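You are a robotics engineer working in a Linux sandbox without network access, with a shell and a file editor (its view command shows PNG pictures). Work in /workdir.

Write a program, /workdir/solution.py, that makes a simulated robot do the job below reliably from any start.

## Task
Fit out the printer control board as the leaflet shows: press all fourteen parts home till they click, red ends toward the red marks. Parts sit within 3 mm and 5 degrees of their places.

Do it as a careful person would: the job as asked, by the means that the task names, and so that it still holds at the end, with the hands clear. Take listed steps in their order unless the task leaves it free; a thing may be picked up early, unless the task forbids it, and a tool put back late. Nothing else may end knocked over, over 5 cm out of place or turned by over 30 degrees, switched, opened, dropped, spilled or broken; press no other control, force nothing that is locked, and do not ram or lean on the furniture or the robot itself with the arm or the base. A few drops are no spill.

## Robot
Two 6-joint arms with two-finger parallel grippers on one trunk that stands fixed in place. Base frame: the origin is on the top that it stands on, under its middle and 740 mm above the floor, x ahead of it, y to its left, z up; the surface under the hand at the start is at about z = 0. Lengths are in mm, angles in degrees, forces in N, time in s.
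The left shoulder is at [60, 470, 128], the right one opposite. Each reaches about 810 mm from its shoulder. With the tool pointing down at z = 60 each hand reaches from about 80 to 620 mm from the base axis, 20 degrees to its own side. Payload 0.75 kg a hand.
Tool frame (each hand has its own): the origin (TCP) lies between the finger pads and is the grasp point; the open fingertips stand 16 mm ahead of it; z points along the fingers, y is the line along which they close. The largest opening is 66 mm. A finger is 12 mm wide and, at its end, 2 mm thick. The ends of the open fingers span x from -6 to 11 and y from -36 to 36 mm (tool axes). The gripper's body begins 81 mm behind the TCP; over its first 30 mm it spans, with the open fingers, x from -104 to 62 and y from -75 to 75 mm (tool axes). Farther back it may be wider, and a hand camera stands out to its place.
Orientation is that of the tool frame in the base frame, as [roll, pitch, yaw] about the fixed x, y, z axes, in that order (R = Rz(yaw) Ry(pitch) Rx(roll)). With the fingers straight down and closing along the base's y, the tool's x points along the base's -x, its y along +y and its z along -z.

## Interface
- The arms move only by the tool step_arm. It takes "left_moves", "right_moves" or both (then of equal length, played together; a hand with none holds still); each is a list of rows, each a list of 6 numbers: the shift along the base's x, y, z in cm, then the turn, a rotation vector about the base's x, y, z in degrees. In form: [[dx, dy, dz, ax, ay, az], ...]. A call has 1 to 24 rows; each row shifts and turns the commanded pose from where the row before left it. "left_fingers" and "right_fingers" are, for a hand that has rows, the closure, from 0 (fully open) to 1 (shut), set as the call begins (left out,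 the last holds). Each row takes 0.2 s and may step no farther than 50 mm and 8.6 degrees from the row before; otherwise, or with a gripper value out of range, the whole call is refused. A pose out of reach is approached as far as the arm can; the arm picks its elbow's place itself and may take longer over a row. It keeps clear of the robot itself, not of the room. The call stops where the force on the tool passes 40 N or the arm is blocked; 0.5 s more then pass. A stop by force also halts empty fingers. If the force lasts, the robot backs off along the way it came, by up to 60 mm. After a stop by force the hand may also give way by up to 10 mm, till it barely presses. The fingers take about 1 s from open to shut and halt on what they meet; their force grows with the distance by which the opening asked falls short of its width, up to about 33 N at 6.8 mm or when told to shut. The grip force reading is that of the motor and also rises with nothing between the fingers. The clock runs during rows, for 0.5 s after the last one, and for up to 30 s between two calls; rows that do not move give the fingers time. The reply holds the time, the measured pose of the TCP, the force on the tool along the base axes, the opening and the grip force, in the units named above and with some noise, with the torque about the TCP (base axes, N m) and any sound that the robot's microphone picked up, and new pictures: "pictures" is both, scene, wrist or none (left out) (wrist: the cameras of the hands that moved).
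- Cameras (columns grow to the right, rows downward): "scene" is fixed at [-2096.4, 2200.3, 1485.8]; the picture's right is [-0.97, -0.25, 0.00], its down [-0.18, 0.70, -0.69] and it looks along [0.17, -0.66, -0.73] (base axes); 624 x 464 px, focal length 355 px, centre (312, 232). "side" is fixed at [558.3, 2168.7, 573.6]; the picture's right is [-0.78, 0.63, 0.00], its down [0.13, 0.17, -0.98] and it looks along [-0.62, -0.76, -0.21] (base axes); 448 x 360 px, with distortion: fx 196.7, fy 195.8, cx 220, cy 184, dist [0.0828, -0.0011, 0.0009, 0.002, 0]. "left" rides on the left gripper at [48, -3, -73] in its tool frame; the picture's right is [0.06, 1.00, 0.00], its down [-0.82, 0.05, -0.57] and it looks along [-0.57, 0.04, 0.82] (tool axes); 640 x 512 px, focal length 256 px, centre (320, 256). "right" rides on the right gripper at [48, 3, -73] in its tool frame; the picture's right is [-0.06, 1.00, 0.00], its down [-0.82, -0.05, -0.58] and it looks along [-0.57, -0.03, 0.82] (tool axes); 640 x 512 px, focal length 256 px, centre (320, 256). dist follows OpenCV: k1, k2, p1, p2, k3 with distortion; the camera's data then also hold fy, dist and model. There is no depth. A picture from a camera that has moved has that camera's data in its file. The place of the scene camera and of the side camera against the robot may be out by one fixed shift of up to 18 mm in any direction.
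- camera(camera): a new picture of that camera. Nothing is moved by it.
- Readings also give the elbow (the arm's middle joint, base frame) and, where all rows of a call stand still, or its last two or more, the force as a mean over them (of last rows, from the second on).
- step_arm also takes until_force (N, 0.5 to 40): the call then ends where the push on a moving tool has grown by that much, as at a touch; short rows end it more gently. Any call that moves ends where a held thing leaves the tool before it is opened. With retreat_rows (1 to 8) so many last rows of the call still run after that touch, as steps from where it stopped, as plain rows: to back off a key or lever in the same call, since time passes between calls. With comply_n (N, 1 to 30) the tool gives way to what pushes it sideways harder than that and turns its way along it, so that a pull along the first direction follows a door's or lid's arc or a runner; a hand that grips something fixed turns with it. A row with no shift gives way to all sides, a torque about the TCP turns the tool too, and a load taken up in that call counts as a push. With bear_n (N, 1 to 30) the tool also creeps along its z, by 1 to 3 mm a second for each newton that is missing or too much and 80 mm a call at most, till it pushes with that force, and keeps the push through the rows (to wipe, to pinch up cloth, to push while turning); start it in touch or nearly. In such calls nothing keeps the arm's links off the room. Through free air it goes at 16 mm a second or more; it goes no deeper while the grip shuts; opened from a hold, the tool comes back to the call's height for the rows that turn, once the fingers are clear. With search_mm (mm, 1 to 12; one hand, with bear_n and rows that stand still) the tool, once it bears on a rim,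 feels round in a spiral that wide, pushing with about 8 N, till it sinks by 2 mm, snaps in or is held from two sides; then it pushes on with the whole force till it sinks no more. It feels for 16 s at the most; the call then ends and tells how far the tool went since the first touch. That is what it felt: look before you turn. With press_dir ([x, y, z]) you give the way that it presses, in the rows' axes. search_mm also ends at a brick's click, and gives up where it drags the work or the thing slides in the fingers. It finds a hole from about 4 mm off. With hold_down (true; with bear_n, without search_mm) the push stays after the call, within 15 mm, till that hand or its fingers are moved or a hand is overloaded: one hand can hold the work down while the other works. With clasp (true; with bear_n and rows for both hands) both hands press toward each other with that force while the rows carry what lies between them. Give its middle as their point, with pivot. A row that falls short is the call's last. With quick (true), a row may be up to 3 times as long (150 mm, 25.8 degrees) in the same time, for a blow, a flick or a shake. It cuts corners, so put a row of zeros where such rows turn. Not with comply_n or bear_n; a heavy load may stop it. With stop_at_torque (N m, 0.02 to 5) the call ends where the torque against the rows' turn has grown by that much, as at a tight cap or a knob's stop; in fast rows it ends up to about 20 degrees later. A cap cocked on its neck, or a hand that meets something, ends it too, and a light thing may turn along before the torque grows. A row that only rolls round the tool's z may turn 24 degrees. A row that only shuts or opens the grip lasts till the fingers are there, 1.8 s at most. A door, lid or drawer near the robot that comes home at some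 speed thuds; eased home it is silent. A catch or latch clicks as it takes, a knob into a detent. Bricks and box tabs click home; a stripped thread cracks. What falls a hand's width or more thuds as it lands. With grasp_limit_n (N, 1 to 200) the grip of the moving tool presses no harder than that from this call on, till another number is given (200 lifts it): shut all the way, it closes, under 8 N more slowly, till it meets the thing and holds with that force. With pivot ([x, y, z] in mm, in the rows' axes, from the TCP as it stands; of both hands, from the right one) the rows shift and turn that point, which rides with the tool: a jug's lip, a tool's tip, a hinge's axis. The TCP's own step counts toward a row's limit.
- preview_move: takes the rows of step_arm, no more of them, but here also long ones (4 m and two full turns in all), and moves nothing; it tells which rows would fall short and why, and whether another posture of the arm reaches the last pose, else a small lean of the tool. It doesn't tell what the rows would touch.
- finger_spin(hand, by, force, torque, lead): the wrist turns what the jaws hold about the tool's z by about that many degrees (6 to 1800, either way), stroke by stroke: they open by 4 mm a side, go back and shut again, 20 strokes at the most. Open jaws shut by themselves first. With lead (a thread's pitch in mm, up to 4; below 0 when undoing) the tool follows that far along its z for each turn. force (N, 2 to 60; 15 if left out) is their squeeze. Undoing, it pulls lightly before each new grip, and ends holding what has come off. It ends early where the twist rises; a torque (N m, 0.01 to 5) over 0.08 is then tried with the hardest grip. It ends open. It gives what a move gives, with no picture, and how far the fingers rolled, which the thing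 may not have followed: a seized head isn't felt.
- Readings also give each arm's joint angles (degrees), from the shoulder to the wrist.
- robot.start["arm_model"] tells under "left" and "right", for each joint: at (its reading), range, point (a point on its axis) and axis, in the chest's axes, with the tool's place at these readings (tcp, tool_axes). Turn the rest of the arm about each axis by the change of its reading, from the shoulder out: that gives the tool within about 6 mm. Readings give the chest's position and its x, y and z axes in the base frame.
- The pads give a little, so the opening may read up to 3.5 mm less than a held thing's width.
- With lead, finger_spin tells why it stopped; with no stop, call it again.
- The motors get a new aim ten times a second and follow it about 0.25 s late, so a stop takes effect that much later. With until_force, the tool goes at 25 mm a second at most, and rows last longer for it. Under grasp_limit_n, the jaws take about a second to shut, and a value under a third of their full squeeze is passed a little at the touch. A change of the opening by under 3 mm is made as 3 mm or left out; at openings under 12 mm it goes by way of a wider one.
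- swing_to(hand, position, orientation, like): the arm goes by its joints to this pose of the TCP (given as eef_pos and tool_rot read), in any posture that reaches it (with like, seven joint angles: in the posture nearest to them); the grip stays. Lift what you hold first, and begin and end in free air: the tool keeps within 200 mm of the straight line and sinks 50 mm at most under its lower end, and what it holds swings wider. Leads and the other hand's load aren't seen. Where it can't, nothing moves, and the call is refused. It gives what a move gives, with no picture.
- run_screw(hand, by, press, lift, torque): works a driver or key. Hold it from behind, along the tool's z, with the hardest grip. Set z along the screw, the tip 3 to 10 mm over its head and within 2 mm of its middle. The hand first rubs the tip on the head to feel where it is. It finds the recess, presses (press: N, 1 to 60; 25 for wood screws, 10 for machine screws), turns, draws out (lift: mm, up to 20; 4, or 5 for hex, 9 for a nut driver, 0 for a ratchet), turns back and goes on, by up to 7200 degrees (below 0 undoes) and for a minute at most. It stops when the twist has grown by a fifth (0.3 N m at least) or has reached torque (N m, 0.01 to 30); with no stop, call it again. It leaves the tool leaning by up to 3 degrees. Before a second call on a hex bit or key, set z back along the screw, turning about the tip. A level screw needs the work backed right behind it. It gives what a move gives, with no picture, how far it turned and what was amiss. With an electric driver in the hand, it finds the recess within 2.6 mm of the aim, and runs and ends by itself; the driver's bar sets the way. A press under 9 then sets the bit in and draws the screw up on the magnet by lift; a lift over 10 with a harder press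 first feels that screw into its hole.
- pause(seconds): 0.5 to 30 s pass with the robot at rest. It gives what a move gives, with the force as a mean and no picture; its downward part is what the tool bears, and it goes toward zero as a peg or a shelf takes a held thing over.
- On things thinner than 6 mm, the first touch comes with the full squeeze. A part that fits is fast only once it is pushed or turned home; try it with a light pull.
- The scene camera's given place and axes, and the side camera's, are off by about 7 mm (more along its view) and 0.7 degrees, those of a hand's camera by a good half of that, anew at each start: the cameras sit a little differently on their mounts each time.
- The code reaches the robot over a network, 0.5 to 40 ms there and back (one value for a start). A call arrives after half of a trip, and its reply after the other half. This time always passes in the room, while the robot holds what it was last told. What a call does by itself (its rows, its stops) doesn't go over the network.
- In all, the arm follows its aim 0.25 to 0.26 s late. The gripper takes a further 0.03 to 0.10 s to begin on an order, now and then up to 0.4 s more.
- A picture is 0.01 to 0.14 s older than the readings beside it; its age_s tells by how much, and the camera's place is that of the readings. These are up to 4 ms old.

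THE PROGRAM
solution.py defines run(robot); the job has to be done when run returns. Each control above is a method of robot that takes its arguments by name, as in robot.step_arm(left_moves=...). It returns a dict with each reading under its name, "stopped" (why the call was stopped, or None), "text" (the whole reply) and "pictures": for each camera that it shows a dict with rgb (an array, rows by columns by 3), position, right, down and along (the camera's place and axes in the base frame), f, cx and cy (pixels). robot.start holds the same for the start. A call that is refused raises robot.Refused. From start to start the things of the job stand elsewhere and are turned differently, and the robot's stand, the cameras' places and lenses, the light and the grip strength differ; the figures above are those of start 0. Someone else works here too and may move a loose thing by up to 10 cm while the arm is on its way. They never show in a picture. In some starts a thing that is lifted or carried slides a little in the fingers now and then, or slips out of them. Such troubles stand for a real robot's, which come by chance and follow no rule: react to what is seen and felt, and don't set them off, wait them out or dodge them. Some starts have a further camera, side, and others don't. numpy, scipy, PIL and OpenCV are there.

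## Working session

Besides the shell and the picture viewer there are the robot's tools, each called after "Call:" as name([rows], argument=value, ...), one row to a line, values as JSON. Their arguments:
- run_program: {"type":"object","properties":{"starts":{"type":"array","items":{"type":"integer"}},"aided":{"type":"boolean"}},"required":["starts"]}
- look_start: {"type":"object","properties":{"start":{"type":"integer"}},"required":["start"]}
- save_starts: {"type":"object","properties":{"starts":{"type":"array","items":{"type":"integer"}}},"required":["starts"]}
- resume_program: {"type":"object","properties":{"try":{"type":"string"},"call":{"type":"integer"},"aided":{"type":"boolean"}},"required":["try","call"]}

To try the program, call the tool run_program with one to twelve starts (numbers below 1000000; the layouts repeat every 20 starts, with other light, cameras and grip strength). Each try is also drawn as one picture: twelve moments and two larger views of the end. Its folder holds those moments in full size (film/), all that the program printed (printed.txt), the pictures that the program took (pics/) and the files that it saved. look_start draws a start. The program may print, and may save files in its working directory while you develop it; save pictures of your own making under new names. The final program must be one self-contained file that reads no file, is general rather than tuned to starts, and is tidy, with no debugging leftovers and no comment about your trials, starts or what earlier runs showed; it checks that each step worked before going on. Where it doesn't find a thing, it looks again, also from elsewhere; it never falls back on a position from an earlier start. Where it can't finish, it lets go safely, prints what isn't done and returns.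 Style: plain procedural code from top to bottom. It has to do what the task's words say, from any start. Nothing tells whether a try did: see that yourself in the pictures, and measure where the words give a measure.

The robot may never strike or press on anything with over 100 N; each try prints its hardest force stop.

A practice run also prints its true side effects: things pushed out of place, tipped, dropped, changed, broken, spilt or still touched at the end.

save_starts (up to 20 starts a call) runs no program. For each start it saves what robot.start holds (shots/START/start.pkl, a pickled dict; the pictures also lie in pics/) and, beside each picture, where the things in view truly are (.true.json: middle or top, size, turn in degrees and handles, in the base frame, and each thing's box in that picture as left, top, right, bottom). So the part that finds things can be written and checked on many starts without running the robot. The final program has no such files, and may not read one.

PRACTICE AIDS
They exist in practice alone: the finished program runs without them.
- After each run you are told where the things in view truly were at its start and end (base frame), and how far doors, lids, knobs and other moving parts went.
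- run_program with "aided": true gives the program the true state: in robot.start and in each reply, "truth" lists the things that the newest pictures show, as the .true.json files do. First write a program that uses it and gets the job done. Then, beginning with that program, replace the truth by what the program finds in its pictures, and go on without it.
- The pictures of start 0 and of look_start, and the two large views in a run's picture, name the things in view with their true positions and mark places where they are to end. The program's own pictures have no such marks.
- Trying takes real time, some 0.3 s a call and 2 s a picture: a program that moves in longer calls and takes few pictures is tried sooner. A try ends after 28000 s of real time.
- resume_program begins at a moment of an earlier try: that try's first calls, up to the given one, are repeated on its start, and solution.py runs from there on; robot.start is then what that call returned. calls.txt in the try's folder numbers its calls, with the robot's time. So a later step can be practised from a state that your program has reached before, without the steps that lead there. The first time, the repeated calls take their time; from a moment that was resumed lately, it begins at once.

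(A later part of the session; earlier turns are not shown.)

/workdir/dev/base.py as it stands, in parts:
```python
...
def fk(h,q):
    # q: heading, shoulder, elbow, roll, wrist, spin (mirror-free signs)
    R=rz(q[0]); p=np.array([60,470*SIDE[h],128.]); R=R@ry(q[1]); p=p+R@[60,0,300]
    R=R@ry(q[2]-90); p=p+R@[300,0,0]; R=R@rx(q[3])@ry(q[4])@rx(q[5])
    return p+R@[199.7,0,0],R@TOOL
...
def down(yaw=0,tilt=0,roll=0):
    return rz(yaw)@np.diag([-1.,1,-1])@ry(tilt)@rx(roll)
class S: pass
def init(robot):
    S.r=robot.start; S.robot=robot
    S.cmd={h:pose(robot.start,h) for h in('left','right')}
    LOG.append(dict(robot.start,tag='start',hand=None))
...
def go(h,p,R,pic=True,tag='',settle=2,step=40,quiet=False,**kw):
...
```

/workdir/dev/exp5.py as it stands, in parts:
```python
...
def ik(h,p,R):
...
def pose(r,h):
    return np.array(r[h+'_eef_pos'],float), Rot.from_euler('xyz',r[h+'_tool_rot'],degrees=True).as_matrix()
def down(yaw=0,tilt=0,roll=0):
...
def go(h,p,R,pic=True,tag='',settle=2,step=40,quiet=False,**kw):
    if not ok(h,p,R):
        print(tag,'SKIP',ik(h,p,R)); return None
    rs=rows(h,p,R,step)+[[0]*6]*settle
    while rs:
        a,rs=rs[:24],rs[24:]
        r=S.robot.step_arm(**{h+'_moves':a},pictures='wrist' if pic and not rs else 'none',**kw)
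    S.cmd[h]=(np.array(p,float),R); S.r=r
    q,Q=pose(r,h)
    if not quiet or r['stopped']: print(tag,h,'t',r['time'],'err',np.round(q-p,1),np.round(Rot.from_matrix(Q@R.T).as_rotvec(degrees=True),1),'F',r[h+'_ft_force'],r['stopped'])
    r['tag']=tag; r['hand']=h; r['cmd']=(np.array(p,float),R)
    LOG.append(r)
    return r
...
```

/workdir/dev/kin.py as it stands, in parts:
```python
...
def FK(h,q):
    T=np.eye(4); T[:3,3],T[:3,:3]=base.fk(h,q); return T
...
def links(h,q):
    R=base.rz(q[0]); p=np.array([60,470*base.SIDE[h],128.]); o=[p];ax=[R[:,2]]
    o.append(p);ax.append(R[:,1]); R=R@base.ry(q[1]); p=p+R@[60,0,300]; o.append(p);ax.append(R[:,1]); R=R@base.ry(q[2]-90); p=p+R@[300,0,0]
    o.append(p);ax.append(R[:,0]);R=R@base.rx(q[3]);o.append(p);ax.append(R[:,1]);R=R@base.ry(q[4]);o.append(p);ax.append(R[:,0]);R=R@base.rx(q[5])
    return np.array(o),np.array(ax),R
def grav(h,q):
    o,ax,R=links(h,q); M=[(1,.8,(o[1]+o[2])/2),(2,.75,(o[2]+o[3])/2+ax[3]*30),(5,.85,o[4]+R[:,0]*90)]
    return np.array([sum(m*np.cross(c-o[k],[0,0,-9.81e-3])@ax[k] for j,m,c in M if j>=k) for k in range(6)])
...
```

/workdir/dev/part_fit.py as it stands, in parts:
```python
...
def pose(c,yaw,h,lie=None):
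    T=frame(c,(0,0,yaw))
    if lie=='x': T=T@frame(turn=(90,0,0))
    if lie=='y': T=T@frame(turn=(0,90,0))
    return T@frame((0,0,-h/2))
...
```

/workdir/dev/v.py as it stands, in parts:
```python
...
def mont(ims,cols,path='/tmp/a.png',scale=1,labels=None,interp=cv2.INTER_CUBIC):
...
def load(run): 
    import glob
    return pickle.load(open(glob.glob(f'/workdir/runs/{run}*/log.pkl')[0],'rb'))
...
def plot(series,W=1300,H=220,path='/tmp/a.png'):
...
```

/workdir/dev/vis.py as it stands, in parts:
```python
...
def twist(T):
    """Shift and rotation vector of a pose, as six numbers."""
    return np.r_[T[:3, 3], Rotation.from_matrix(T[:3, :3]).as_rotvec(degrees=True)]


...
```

```bash
cd /workdir && cat > dev/stiff.py <<'EOF'
from kin import *
rows=[]
for run in ('006','007'):
    for r in load(run):
        if r.get('cmd') is None or r['stopped']: continue
        h=r['hand']; qc=base.ik(h,*r['cmd']); q=base.ik(h,*base.pose(r,h))
        if q is None: continue
        o,ax,R=links(h,q); p=np.array(r[h+'_eef_pos']); F=np.array(r[h+'_ft_force']); M=np.array(r[h+'_moment'])
        tau=np.array([ax[k]@(np.cross((p-o[k])/1000,F)+M) for k in range(6)])
        rows.append(np.r_[run=='006',qc-q,tau,grav(h,q),h=='left'])
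A=np.array(rows); print(A.shape)
ims=[]
for k in range(6):
    m=abs(A[:,1:7]).max(1)<3
    x,y,g=np.radians(A[m,1+k]),A[m,7+k],A[m,13+k]
    c=np.linalg.lstsq(np.c_[x,g,np.ones(len(x))],y,rcond=None)[0]; print(k,c,np.std(y-np.c_[x,g,np.ones(len(x))]@c),np.percentile(np.degrees(x),[2,25,50,75,98]))
    im=np.full((260,400,3),255,'u1'); sx=190/abs(x).max(); sy=120/abs(y).max(); cv2.line(im,(0,130),(400,130),(200,200,200)); cv2.line(im,(200,0),(200,260),(200,200,200))
    for a,b,l in zip(x,y,A[m,-1]): cv2.circle(im,(int(200+a*sx),int(130-b*sy)),1,(200,0,0) if l else (0,0,200),-1)
    cv2.putText(im,f'{k} xmax {np.degrees(abs(x).max()):.2f} ymax {abs(y).max():.2f}',(5,15),0,.45,(0,0,0)); ims.append(im)
mont(ims,3)
r=load('007')[5]; print(r['text'][:900]); print([k for k in r])
EOF
./py dev/stiff.py
```

```text
(346, 20)
0 [-13.16   0.     0.11] 0.45789228162176254 [-0.66 -0.11 -0.    0.11  0.66]
1 [-11.69   0.1   -0.66] 1.3980536959577214 [-1.56 -0.09  0.77  1.2   1.78]
2 [-59.99  -1.35   4.31] 2.423562249401774 [-2.2  -1.66 -0.99 -0.07  1.79]
3 [ 0.47 -0.52 -0.04] 0.16856146079816717 [-1.23  0.03  0.08  0.11  0.97]
4 [19.47 -2.71  0.22] 1.5735120107930842 [-2.81 -0.92  0.38  0.81  1.17]
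5 [-0.36  0.    0.  ] 0.0335820303292048 [-1.23 -0.18 -0.    0.11  1.04]
time: 12.5
left_eef_pos: [421.1, 197.1, 321.1]
left_tool_rot: [176.9, 69.4, 176.7]
left_ft_force: [3.8, -3.0, -1.3]
left_mean force: [3.5, -3.22, -1.05]
left_moment: [-0.17, 0.0, -0.3]
left_finger_gap: 33.0
left_finger_force: 0.0
left_joint angles: [57.4, -6.3, 0.0, 104.2, -70.4, 56.8, 84.7]
left_elbow: [74.0, 447.9, 433.0]
right_eef_pos: [421.3, -195.9, 326.9]
right_tool_rot: [-176.8, 69.6, -175.9]
right_ft_force: [4.7, 4.4, 0.4]
right_mean force: [4.51, 5.06, 0.53]
right_moment: [0.13, 0.05, 0.22]
right_finger_gap: 33.0
right_finger_force: 0.1
right_joint angles: [57.4, -6.5, 0.0, 103.4, -70.0, 56.5, 83.5]
right_elbow: [73.9, -448.8, 432.8]
left joints allow a turn about the tool's z of: [260.0, -90.0]
right joints allow a turn about the tool's z of: [90.0, -250.0]
chest position: [0.1, 0.3, 128.0]
chest axes: [[1.0, 0.0, 0.0], [0.0, 1.0, 0.0], [0.0, 0.0, 1.0]]
['stopped', 'text', 'time', 'left_eef_pos', 'left_tool_rot', 'left_ft_force', 'left_mean force', 'left_moment', 'left_finger_gap', 'left_finger_force', 'left_joint angles', 'left_elbow', 'right_eef_pos', 'right_tool_rot', 'right_ft_force', 'right_mean force', 'right_moment', 'right_finger_gap', 'right_finger_force', 'right_joint angles', 'right_elbow', "left joints allow a turn about the tool's z of", "right joints allow a turn about the tool's z of", 'chest position', 'chest axes', 'pictures', 'tag', 'hand']
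```

View /tmp/a.png

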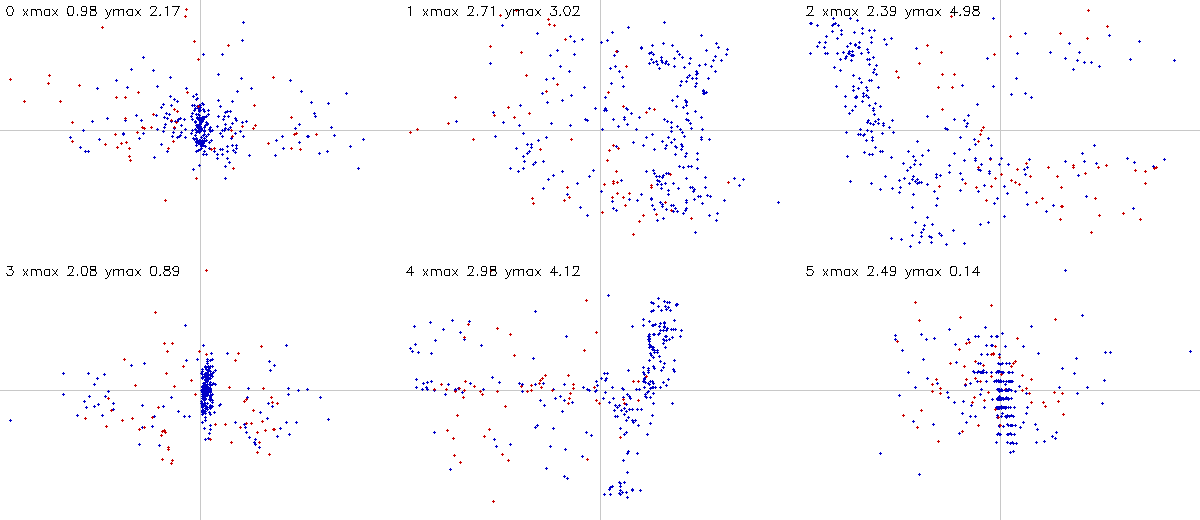

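```bash
cd /workdir && cat > dev/exp6.py <<'EOF'
def run(robot):
    init(robot); H=('left','right'); Q={}
    for h,p in(('left',(330,120,110)),('right',(330,-90,110))):
        go(h,p,down(0),pic=False,quiet=True); Q[h]=ik(h,p,down(0))
    out=[]
    def step(dq,tag,hold=1):
        rs={}
        for h in H:
            p,R=fk(h,Q[h]+dq); p0,R0=S.cmd[h]; n=2 if np.linalg.norm(p-p0)>40 else 1
            rs[h]=np.r_[(p-p0)/10,Rot.from_matrix(R@R0.T).as_rotvec(degrees=True)]; S.cmd[h]=(p,R)
        n=int(max(np.ceil(np.linalg.norm(v[:3])/4.5) for v in rs.values())+0) or 1
        n=max(n,int(max(np.ceil(np.linalg.norm(v[3:])/8) for v in rs.values())))
        r=robot.step_arm(**{h+'_moves':[[float(x) for x in rs[h]/n]]*n+[[0]*6]*hold for h in H})
        out.append(dict(tag=tag,dq=np.array(dq),t=r['time'],stopped=r['stopped'],**{h:(ik(h,*pose(r,h))-Q[h],r[h+'_ft_force'],r[h+'_moment']) for h in H}))
    sg=np.array([1,1,-1,1,1,1.])*[.5,1,.7,.5,.7,.5]
    for a in np.r_[np.arange(0,3,.25),np.arange(3,-3,-.25),np.arange(-3,.1,.25)]: step(sg*a,'stair')
    for a in(2,-2,0,.7,0):
        for k in range(8): step(sg*a,'creep',0 if k<4 else 10)
    pickle.dump((Q,out),open('log.pkl','wb'))
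EOF
cat dev/base.py dev/exp6.py > solution.py
```

```text
(no output)
```

Call:
run_program(starts=[0,3])

```text
start 0: the program ran to its end; ended at 117 s after 91 calls; force stops 0; side effects: none; picture: runs/008_start0/film.png
truly, at the start (base frame, mm): stepper driver middle [431.0, 158.0, 14.0], turned -162.0 degrees; stepper driver middle [467.0, -51.0, 14.0], turned -103.0 degrees; red fuse middle [323.0, -194.0, 4.0], turned -13.0 degrees; plug-in relay middle [410.0, 279.0, 17.0], turned -4.0 degrees; plug-in relay middle [443.0, 115.0, 10.0], turned -60.0 degrees; terminal block middle [428.0, -181.0, 14.0], turned -18.0 degrees; processor module middle [260.0, -212.0, 8.0], turned -70.0 degrees; scrap tray middle [350.0, 383.0, 13.0], turned -90.0 degrees; leaflet middle [602.0, 40.0, 133.0], turned -90.0 degrees; worn gear middle [405.0, 538.0, 9.0], turned -90.0 degrees; leaflet middle [619.0, 568.0, 133.0], turned -90.0 degrees
truly, at the end (base frame, mm): stepper driver middle [431.0, 158.0, 14.0], turned -162.0 degrees; stepper driver middle [467.0, -51.0, 14.0], turned -103.0 degrees; red fuse middle [323.0, -194.0, 4.0], turned -13.0 degrees; plug-in relay middle [410.0, 279.0, 17.0], turned -4.0 degrees; plug-in relay middle [443.0, 115.0, 10.0], turned -60.0 degrees; terminal block middle [428.0, -181.0, 14.0], turned -18.0 degrees; processor module middle [260.0, -212.0, 8.0], turned -70.0 degrees; leaflet middle [602.0, 40.0, 133.0], turned -90.0 degrees; scrap tray middle [350.0, 383.0, 13.0], turned -90.0 degrees; worn gear middle [405.0, 538.0, 9.0], turned -90.0 degrees

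start 3: the program ran to its end; ended at 120 s after 91 calls; force stops 0; side effects: none; picture: runs/008_start3/film.png
truly, at the start (base frame, mm): stepper driver middle [254.0, 295.0, 14.0], turned -138.0 degrees; stepper driver middle [243.0, 187.0, 14.0], turned -61.0 degrees; stepper driver middle [292.0, 237.0, 14.0], turned -138.0 degrees; stepper driver middle [171.0, 54.0, 12.0], turned -38.0 degrees; red fuse middle [477.0, 59.0, 5.0], turned 131.0 degrees; plug-in relay middle [188.0, 119.0, 17.0], turned 89.0 degrees; yellow fuse middle [350.0, -258.0, 3.0], turned 116.0 degrees; plug-in relay middle [169.0, 235.0, 15.0], turned 13.0 degrees; terminal block middle [174.0, -120.0, 12.0], turned 135.0 degrees; terminal block middle [452.0, -32.0, 14.0], turned 103.0 degrees; terminal block middle [492.0, -194.0, 12.0], turned -155.0 degrees; processor module middle [473.0, 231.0, 9.0], turned -70.0 degrees; display module middle [232.0, 43.0, 10.0], turned -148.0 degrees; menu knob middle [481.0, 136.0, 10.0], turned 130.0 degrees; scrap tray middle [350.0, 383.0, 13.0], turned -90.0 degrees; leaflet middle [619.0, 48.0, 133.0], turned -90.0 degrees
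truly, at the end (base frame, mm): stepper driver middle [254.0, 295.0, 14.0], turned -138.0 degrees; stepper driver middle [243.0, 187.0, 14.0], turned -61.0 degrees; stepper driver middle [292.0, 237.0, 14.0], turned -138.0 degrees; stepper driver middle [171.0, 54.0, 12.0], turned -38.0 degrees; red fuse middle [477.0, 59.0, 5.0], turned 131.0 degrees; plug-in relay middle [188.0, 119.0, 17.0], turned 89.0 degrees; yellow fuse middle [350.0, -258.0, 3.0], turned 116.0 degrees; plug-in relay middle [169.0, 235.0, 15.0], turned 13.0 degrees; terminal block middle [174.0, -120.0, 12.0], turned 135.0 degrees; terminal block middle [452.0, -32.0, 14.0], turned 103.0 degrees; terminal block middle [492.0, -194.0, 12.0], turned -155.0 degrees; processor module middle [473.0, 231.0, 9.0], turned -70.0 degrees; display module middle [232.0, 43.0, 10.0], turned -148.0 degrees; menu knob middle [481.0, 136.0, 10.0], turned 130.0 degrees; scrap tray middle [350.0, 383.0, 13.0], turned -90.0 degrees; leaflet middle [619.0, 48.0, 133.0], turned -90.0 degrees
```

```bash
cd /workdir && cat > dev/an8.py <<'EOF'
from kin import *
D=[pickle.load(open(f'runs/008_start{s}/log.pkl','rb')) for s in(0,3)]
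ser=[]
for k in range(6):
    ser.append((f'joint {k} read-cmd (L0 R0 L3 R3), cmd/4',[np.array([o[h][0][k]-o['dq'][k] for o in out]) for Q,out in D for h in('left','right')]+[np.array([o['dq'][k]/4 for o in D[0][1]])]))
plot(ser,H=170)
for Q,out in D:
  for h in('left','right'):
    o,ax,R=links(h,Q[h]); p=base.fk(h,Q[h])[0]; print(Q[h],'g',grav(h,Q[h]))
    E=np.array([o_['dq']-o_[h][0] for o_ in out]); T=np.array([[ax[k]@(np.cross((p-o[k])/1000,o_[h][1])+o_[h][2]) for k in range(6)] for o_ in out])
    print('  kp',np.array([np.polyfit(np.radians(E[:,k]),T[:,k],1)[0] for k in range(6)]),'r',np.array([np.corrcoef(E[:,k],T[:,k])[0,1] for k in range(6)]))
print([o['t'] for o in out[49:58]])
EOF
./py dev/an8.py
```

```text
[-52.35  18.85  87.18   0.    73.97 -52.35] g [0.   6.69 3.68 0.   0.   0.  ]
  kp [ -70.63   24.6  -262.23  -26.32  183.61   -5.98] r [-0.47  0.57 -0.71 -0.52  0.56 -0.6 ]
[54.61 23.43 80.   -0.   76.57 54.61] g [0.   7.14 3.72 0.   0.   0.  ]
  kp [ -54.25    7.15 -273.49  -41.39  198.65   -6.7 ] r [-0.45  0.18 -0.7  -0.74  0.67 -0.64]
[-52.35  18.85  87.18   0.    73.97 -52.35] g [0.   6.69 3.68 0.   0.   0.  ]
  kp [ -27.58    5.33 -411.74  -29.86  268.15   -5.43] r [-0.29  0.12 -0.8  -0.46  0.65 -0.61]
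[54.61 23.43 80.   -0.   76.57 54.61] g [0.   7.14 3.72 0.   0.   0.  ]
  kp [ -54.66   -3.01 -293.42  -46.52  247.5    -5.89] r [-0.5  -0.08 -0.81 -0.69  0.64 -0.58]
[50.6, 51.4, 52.1, 52.9, 55.6, 58.4, 61.1, 63.8, 64.6]
```

View /tmp/a.png

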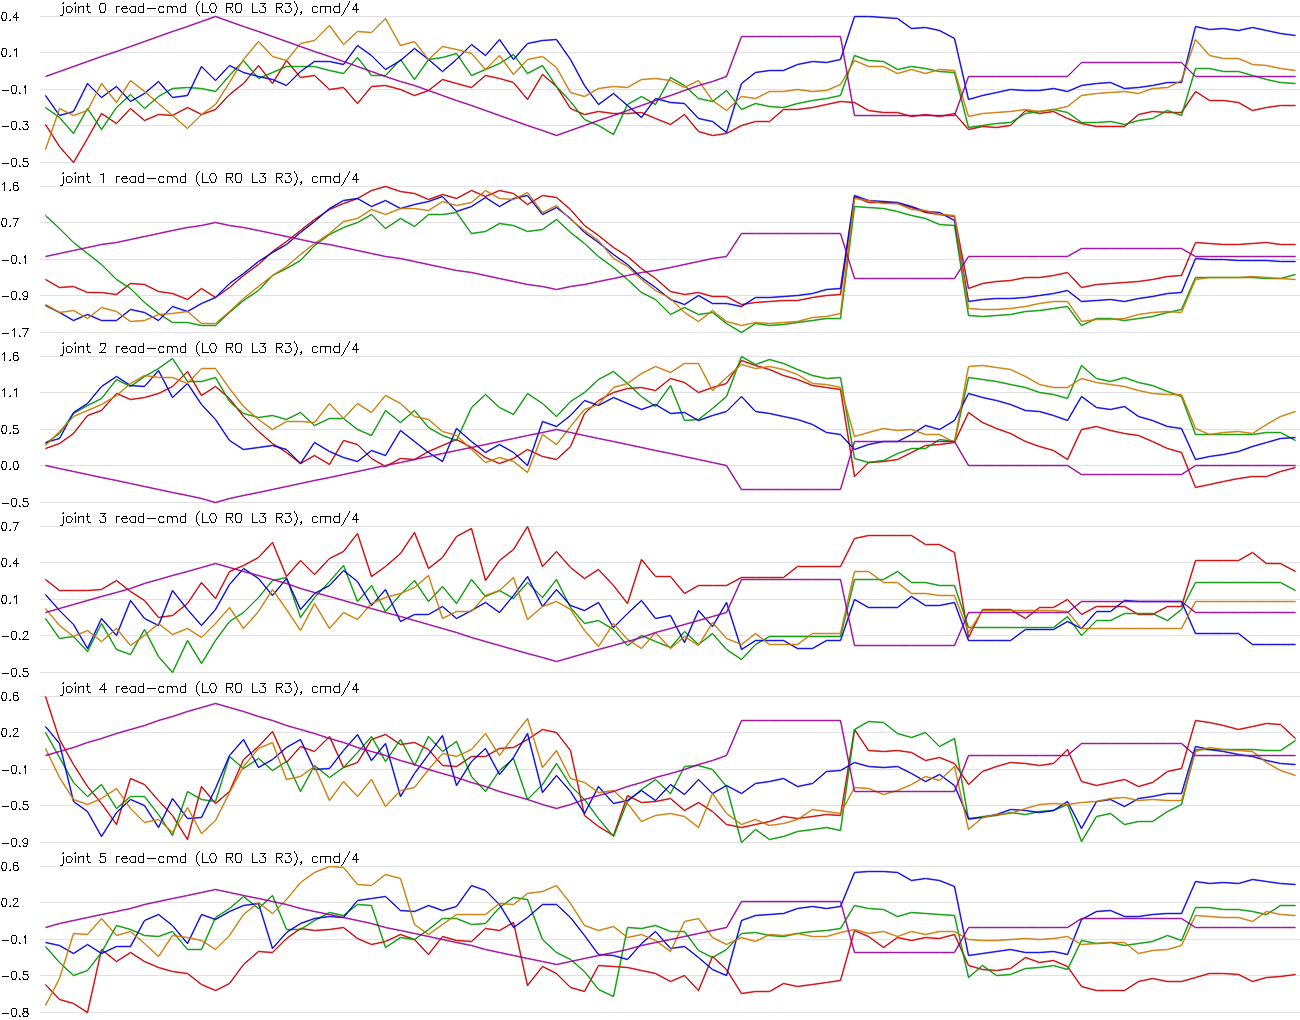

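```bash
cd /workdir && python3 - <<'EOF'
s=open('dev/exp6.py').read()
a=s.index("    for a in np.r_[np.arange(0,3")
s=s[:a]+'''    for k in range(12):
        step(sg*-3,'a'); step(sg*0,'b')
    for k in range(12): step(sg*.01*(k%2),'tiny')
    for k in range(40): step(sg*.06*k,'fine')
    pickle.dump((Q,out),open('log.pkl','wb'))
'''
open('dev/exp7.py','w').write(s)
EOF
cat dev/base.py dev/exp7.py > solution.py
```

```text
(no output)
```

Call:
run_program(starts=[12])

```text
start 12: the program ran to its end; ended at 74 s after 78 calls; force stops 0; side effects: none; picture: runs/009_start12/film.png
truly, at the start (base frame, mm): stepper driver middle [354.0, -75.0, 14.0], turned 90.0 degrees; stepper driver middle [301.0, 192.0, 14.0], turned 7.0 degrees; stepper driver middle [259.0, 297.0, 14.0], turned 61.0 degrees; stepper driver middle [461.0, 179.0, 14.0], turned 117.0 degrees; red fuse middle [306.0, -237.0, 3.0], turned 96.0 degrees; plug-in relay middle [256.0, -68.0, 17.0], turned -156.0 degrees; plug-in relay middle [378.0, 185.0, 17.0], turned -96.0 degrees; leaflet middle [605.0, 10.0, 133.0], turned -91.0 degrees; scrap tray middle [350.0, 383.0, 13.0], turned -90.0 degrees
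truly, at the end (base frame, mm): stepper driver middle [354.0, -75.0, 14.0], turned 90.0 degrees; stepper driver middle [301.0, 192.0, 14.0], turned 7.0 degrees; stepper driver middle [259.0, 297.0, 14.0], turned 61.0 degrees; stepper driver middle [461.0, 179.0, 14.0], turned 117.0 degrees; red fuse middle [306.0, -237.0, 3.0], turned 96.0 degrees; plug-in relay middle [256.0, -68.0, 17.0], turned -156.0 degrees; plug-in relay middle [378.0, 185.0, 17.0], turned -96.0 degrees; scrap tray middle [350.0, 383.0, 13.0], turned -90.0 degrees; leaflet middle [605.0, 10.0, 133.0], turned -91.0 degrees; worn gear middle [405.0, 538.0, 9.0], turned -90.0 degrees
```

```bash
cd /workdir && cat > dev/an9.py <<'EOF'
from kin import *
Q,out=pickle.load(open(glob.glob('runs/009*/log.pkl')[0],'rb'))
ser=[]
for k in range(6):
    ser.append((f'joint {k} read-cmd (L R): a x12, b x12, tiny x12, fine x40',[np.array([o[h][0][k]-o['dq'][k] for t in('a','b','tiny','fine') for o in out if o['tag']==t]) for h in('left','right')]))
plot(ser,H=150)
for t in('a','b','tiny'):
  for h in('left','right'):
    E=np.array([o[h][0]-o['dq'] for o in out if o['tag']==t])[1:]; P=np.array([twist(inv(FK(h,Q[h]))@FK(h,Q[h]+e)) for e in E]); print(t,h,E.mean(0),E.std(0),P.std(0))
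EOF
./py dev/an9.py
```

```text
a left [ 0.2   0.99  0.36  0.21 -0.02  0.1 ] [0.1  0.22 0.22 0.09 0.22 0.12] [0.89 0.72 0.95 0.1  0.13 0.08]
a right [ 0.08  1.29  0.28  0.01 -0.14  0.01] [0.1  0.15 0.27 0.08 0.2  0.1 ] [1.02 0.68 0.82 0.07 0.1  0.11]
b left [-0.   -1.42  1.43 -0.26 -0.69 -0.  ] [0.17 0.18 0.27 0.11 0.33 0.22] [0.99 0.72 1.34 0.1  0.16 0.04]
b right [-0.12 -1.12  1.46 -0.4  -0.77 -0.04] [0.11 0.12 0.19 0.07 0.17 0.12] [0.9  0.7  0.76 0.06 0.08 0.07]
tiny left [-0.03 -1.32  1.25 -0.1  -0.79 -0.1 ] [0.06 0.07 0.1  0.05 0.08 0.06] [0.56 0.2  0.06 0.05 0.05 0.  ]
tiny right [ 0.12 -0.98  1.05 -0.27 -0.5   0.18] [0.02 0.05 0.07 0.04 0.04 0.03] [0.09 0.26 0.1  0.03 0.05 0.  ]
```

View /tmp/a.png

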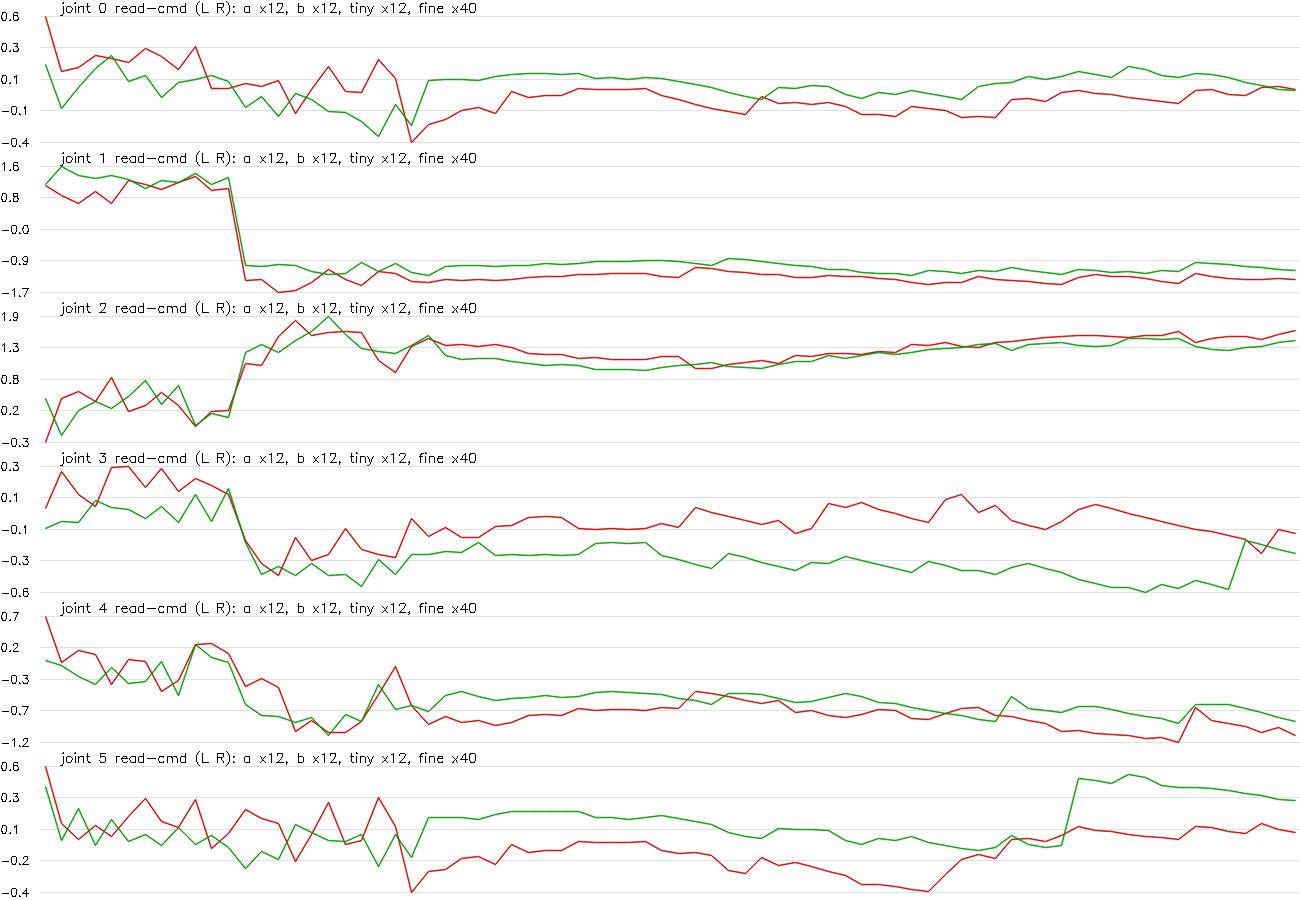

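```bash
cd /workdir && cat > dev/an9b.py <<'EOF'
from kin import *
ser=[]
for f,tag,a in(('runs/009_start12/log.pkl','fine',0),('runs/008_start0/log.pkl','stair',0)):
    Q,out=pickle.load(open(f,'rb')); O=[o for o in out if o['tag']==tag]
    for h in('left','right'):
        Ps=[FK(h,Q[h]+o[h][0]) for o in O]; Cs=[FK(h,Q[h]+o['dq']) for o in O]
        E=np.array([np.r_[P[:3,3]-C[:3,3],twist(P@inv(C))[3:]] for P,C in zip(Ps,Cs)]); print(h,'cmd step',Cs[2][:3,3]-Cs[1][:3,3])
        if tag=='fine': ser.append((f'{tag} {h} pos err',list((E[:,:3]-E[:,:3].mean(0)).T))); ser.append((f'{tag} {h} rot err',list((E[:,3:]-E[:,3:].mean(0)).T)))
        else: ser.append((f'{tag} {h} pos err',list((E[:,:3]*[1,1,.3]).T)))
plot(ser,H=150)
EOF
./py dev/an9b.py; head -c 600 runs/009_start12/calls.txt
```

```text
left cmd step [ 0.29  0.17 -0.25]
right cmd step [-0.26  0.23 -0.27]
left cmd step [ 1.2   0.72 -1.05]
right cmd step [-1.1   0.94 -1.14]
1 1.6 s step_arm
2 3.5 s step_arm
3 4.4 s step_arm
4 5.4 s step_arm
5 6.3 s step_arm
6 7.2 s step_arm
7 8.2 s step_arm
8 9.1 s step_arm
9 10.0 s step_arm
10 10.9 s step_arm
11 11.9 s step_arm
12 12.8 s step_arm
13 13.8 s step_arm
14 14.7 s step_arm
15 15.6 s step_arm
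16 16.6 s step_arm
17 17.5 s step_arm
18 18.4 s step_arm
19 19.3 s step_arm
20 20.3 s step_arm
21 21.2 s step_arm
22 22.2 s step_arm
23 23.2 s step_arm
24 24.1 s step_arm
25 25.0 s step_arm
26 26.0 s step_arm
27 26.9 s step_arm
28 27.8 s step_arm
29 28.8 s step_arm
30 29.7 s step_arm
31 30.6 s step_arm
32 31.6 s step_arm
33 32.5 s
```

View /tmp/a.png

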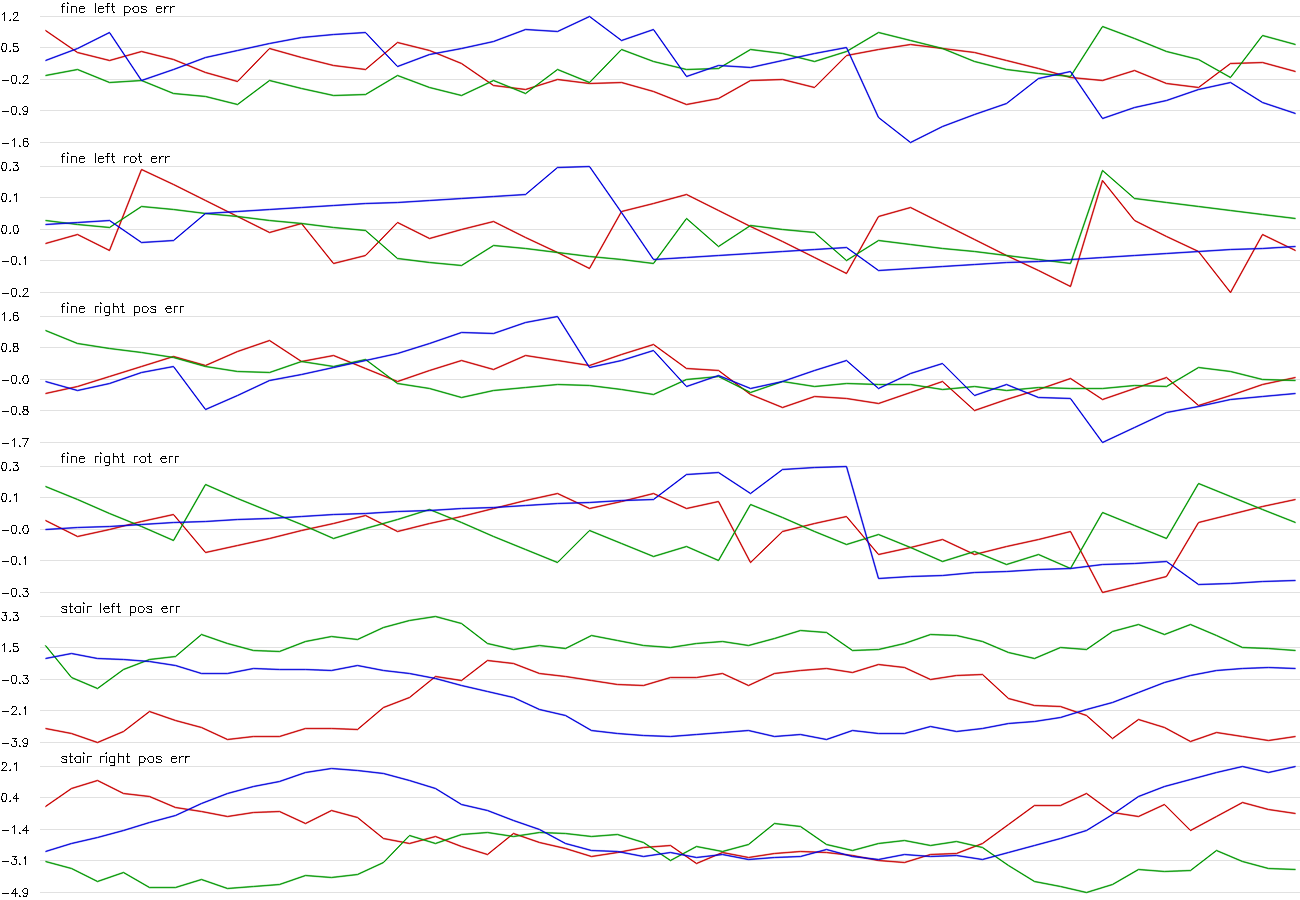

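```bash
cd /workdir && ./py dev/kin.py 2>&1 | tail -14; python3 - <<'EOF'
import pickle
L=pickle.load(open('/workdir/runs/007_start0/log.pkl','rb'))
EOF
grep -l . runs/00[3-7]*/pics/*true.json 2>/dev/null | head -3; ls runs/007_start0/pics | head -5; ./py - <<'EOF'
import json,glob
seen={}
for f in sorted(glob.glob('/workdir/runs/00[3-7]_start0/pics/*true.json')):
    for t in json.load(open(f))['things']: seen[(t['name'],tuple(t['centre']))]=t
for t in seen.values(): print(t['name'],t['centre'],t['yaw'],t['tilt'])
EOF
```

```text
005_start0 0 board [340.77  46.14  18.35  -0.57] rms [0.54 0.47 0.51 0.2  0.19 0.08]
005_start0 1 board [341.54  45.74  16.16  -0.58] rms [0.5  0.48 0.49 0.19 0.18 0.08]
   off [-1.86  1.   -0.6   3.6  -0.49 -0.87] cam [-0.85 -0.95 15.23  0.48  0.23 -0.63] sag [ 0.   -0.05  0.07  0.16  0.27 -0.  ] play [ 0. -0. -0. -0. -0.  0.]
   off [ 0.33  0.65  0.37 -2.11  2.56 -5.63] cam [-3.12  1.67 -1.47  0.22 -0.94  1.14] sag [ 0.   -0.03 -0.24  0.43  0.39  0.  ] play [0. 0. 0. 0. 0. 0.]
005_start0 2 board [341.52  45.75  16.18  -0.58] rms [0.5  0.48 0.49 0.19 0.18 0.08]
   off [-1.87  0.5  -0.3   3.6  -0.49 -0.86] cam [-0.85 -0.95 15.23  0.48  0.23 -0.64] sag [-0.   -0.05  0.06  0.25  0.39  0.  ] play [ 0.    0.5  -0.3  -0.01 -0.02  0.  ]
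   off [ 0.34  0.32  0.2  -2.11  2.56 -5.59] cam [-3.14  1.69 -1.47  0.21 -0.92  1.11] sag [-0.   -0.03 -0.25  0.73  0.2   0.  ] play [ 0.    0.32  0.2  -0.05  0.03  0.  ]
005_start3 0 board [342.85  47.19  18.14  -0.19] rms [0.5  0.6  0.78 0.28 0.21 0.12]
005_start3 1 board [342.66  47.13  17.04  -0.2 ] rms [0.5  0.59 0.77 0.28 0.21 0.11]
   off [-0.49 -0.3  -0.43  0.8  -0.05  0.96] cam [-0.31 -3.46  4.55 -0.25  0.12 -0.16] sag [-0.   -0.01  0.21  0.57  0.45 -0.  ] play [-0. -0. -0.  0.  0. -0.]
   off [-0.56 -0.06 -0.62  1.2   1.6  -0.31] cam [ 0.18 -0.4  -7.75  0.84 -1.33  0.95] sag [-0.    0.03  0.17  0.15  0.08  0.  ] play [0. 0. 0. 0. 0. 0.]
005_start3 2 board [342.65  47.13  17.03  -0.2 ] rms [0.5  0.59 0.77 0.27 0.21 0.11]
   off [-0.49 -0.15 -0.21  0.8  -0.05  1.  ] cam [-0.36 -3.46  4.54 -0.24  0.14 -0.19] sag [-0.   -0.01  0.21  0.36  0.52 -0.  ] play [-0.   -0.15 -0.21  0.03 -0.01  0.  ]
   off [-0.56 -0.03 -0.34  1.2   1.6  -0.3 ] cam [ 0.17 -0.41 -7.76  0.85 -1.32  0.95] sag [ 0.    0.03  0.19 -0.08  0.35  0.  ] play [-0.   -0.03 -0.34  0.04 -0.04  0.  ]
000_left.json
000_left.png
000_right.json
000_right.png
000_scene.json
```

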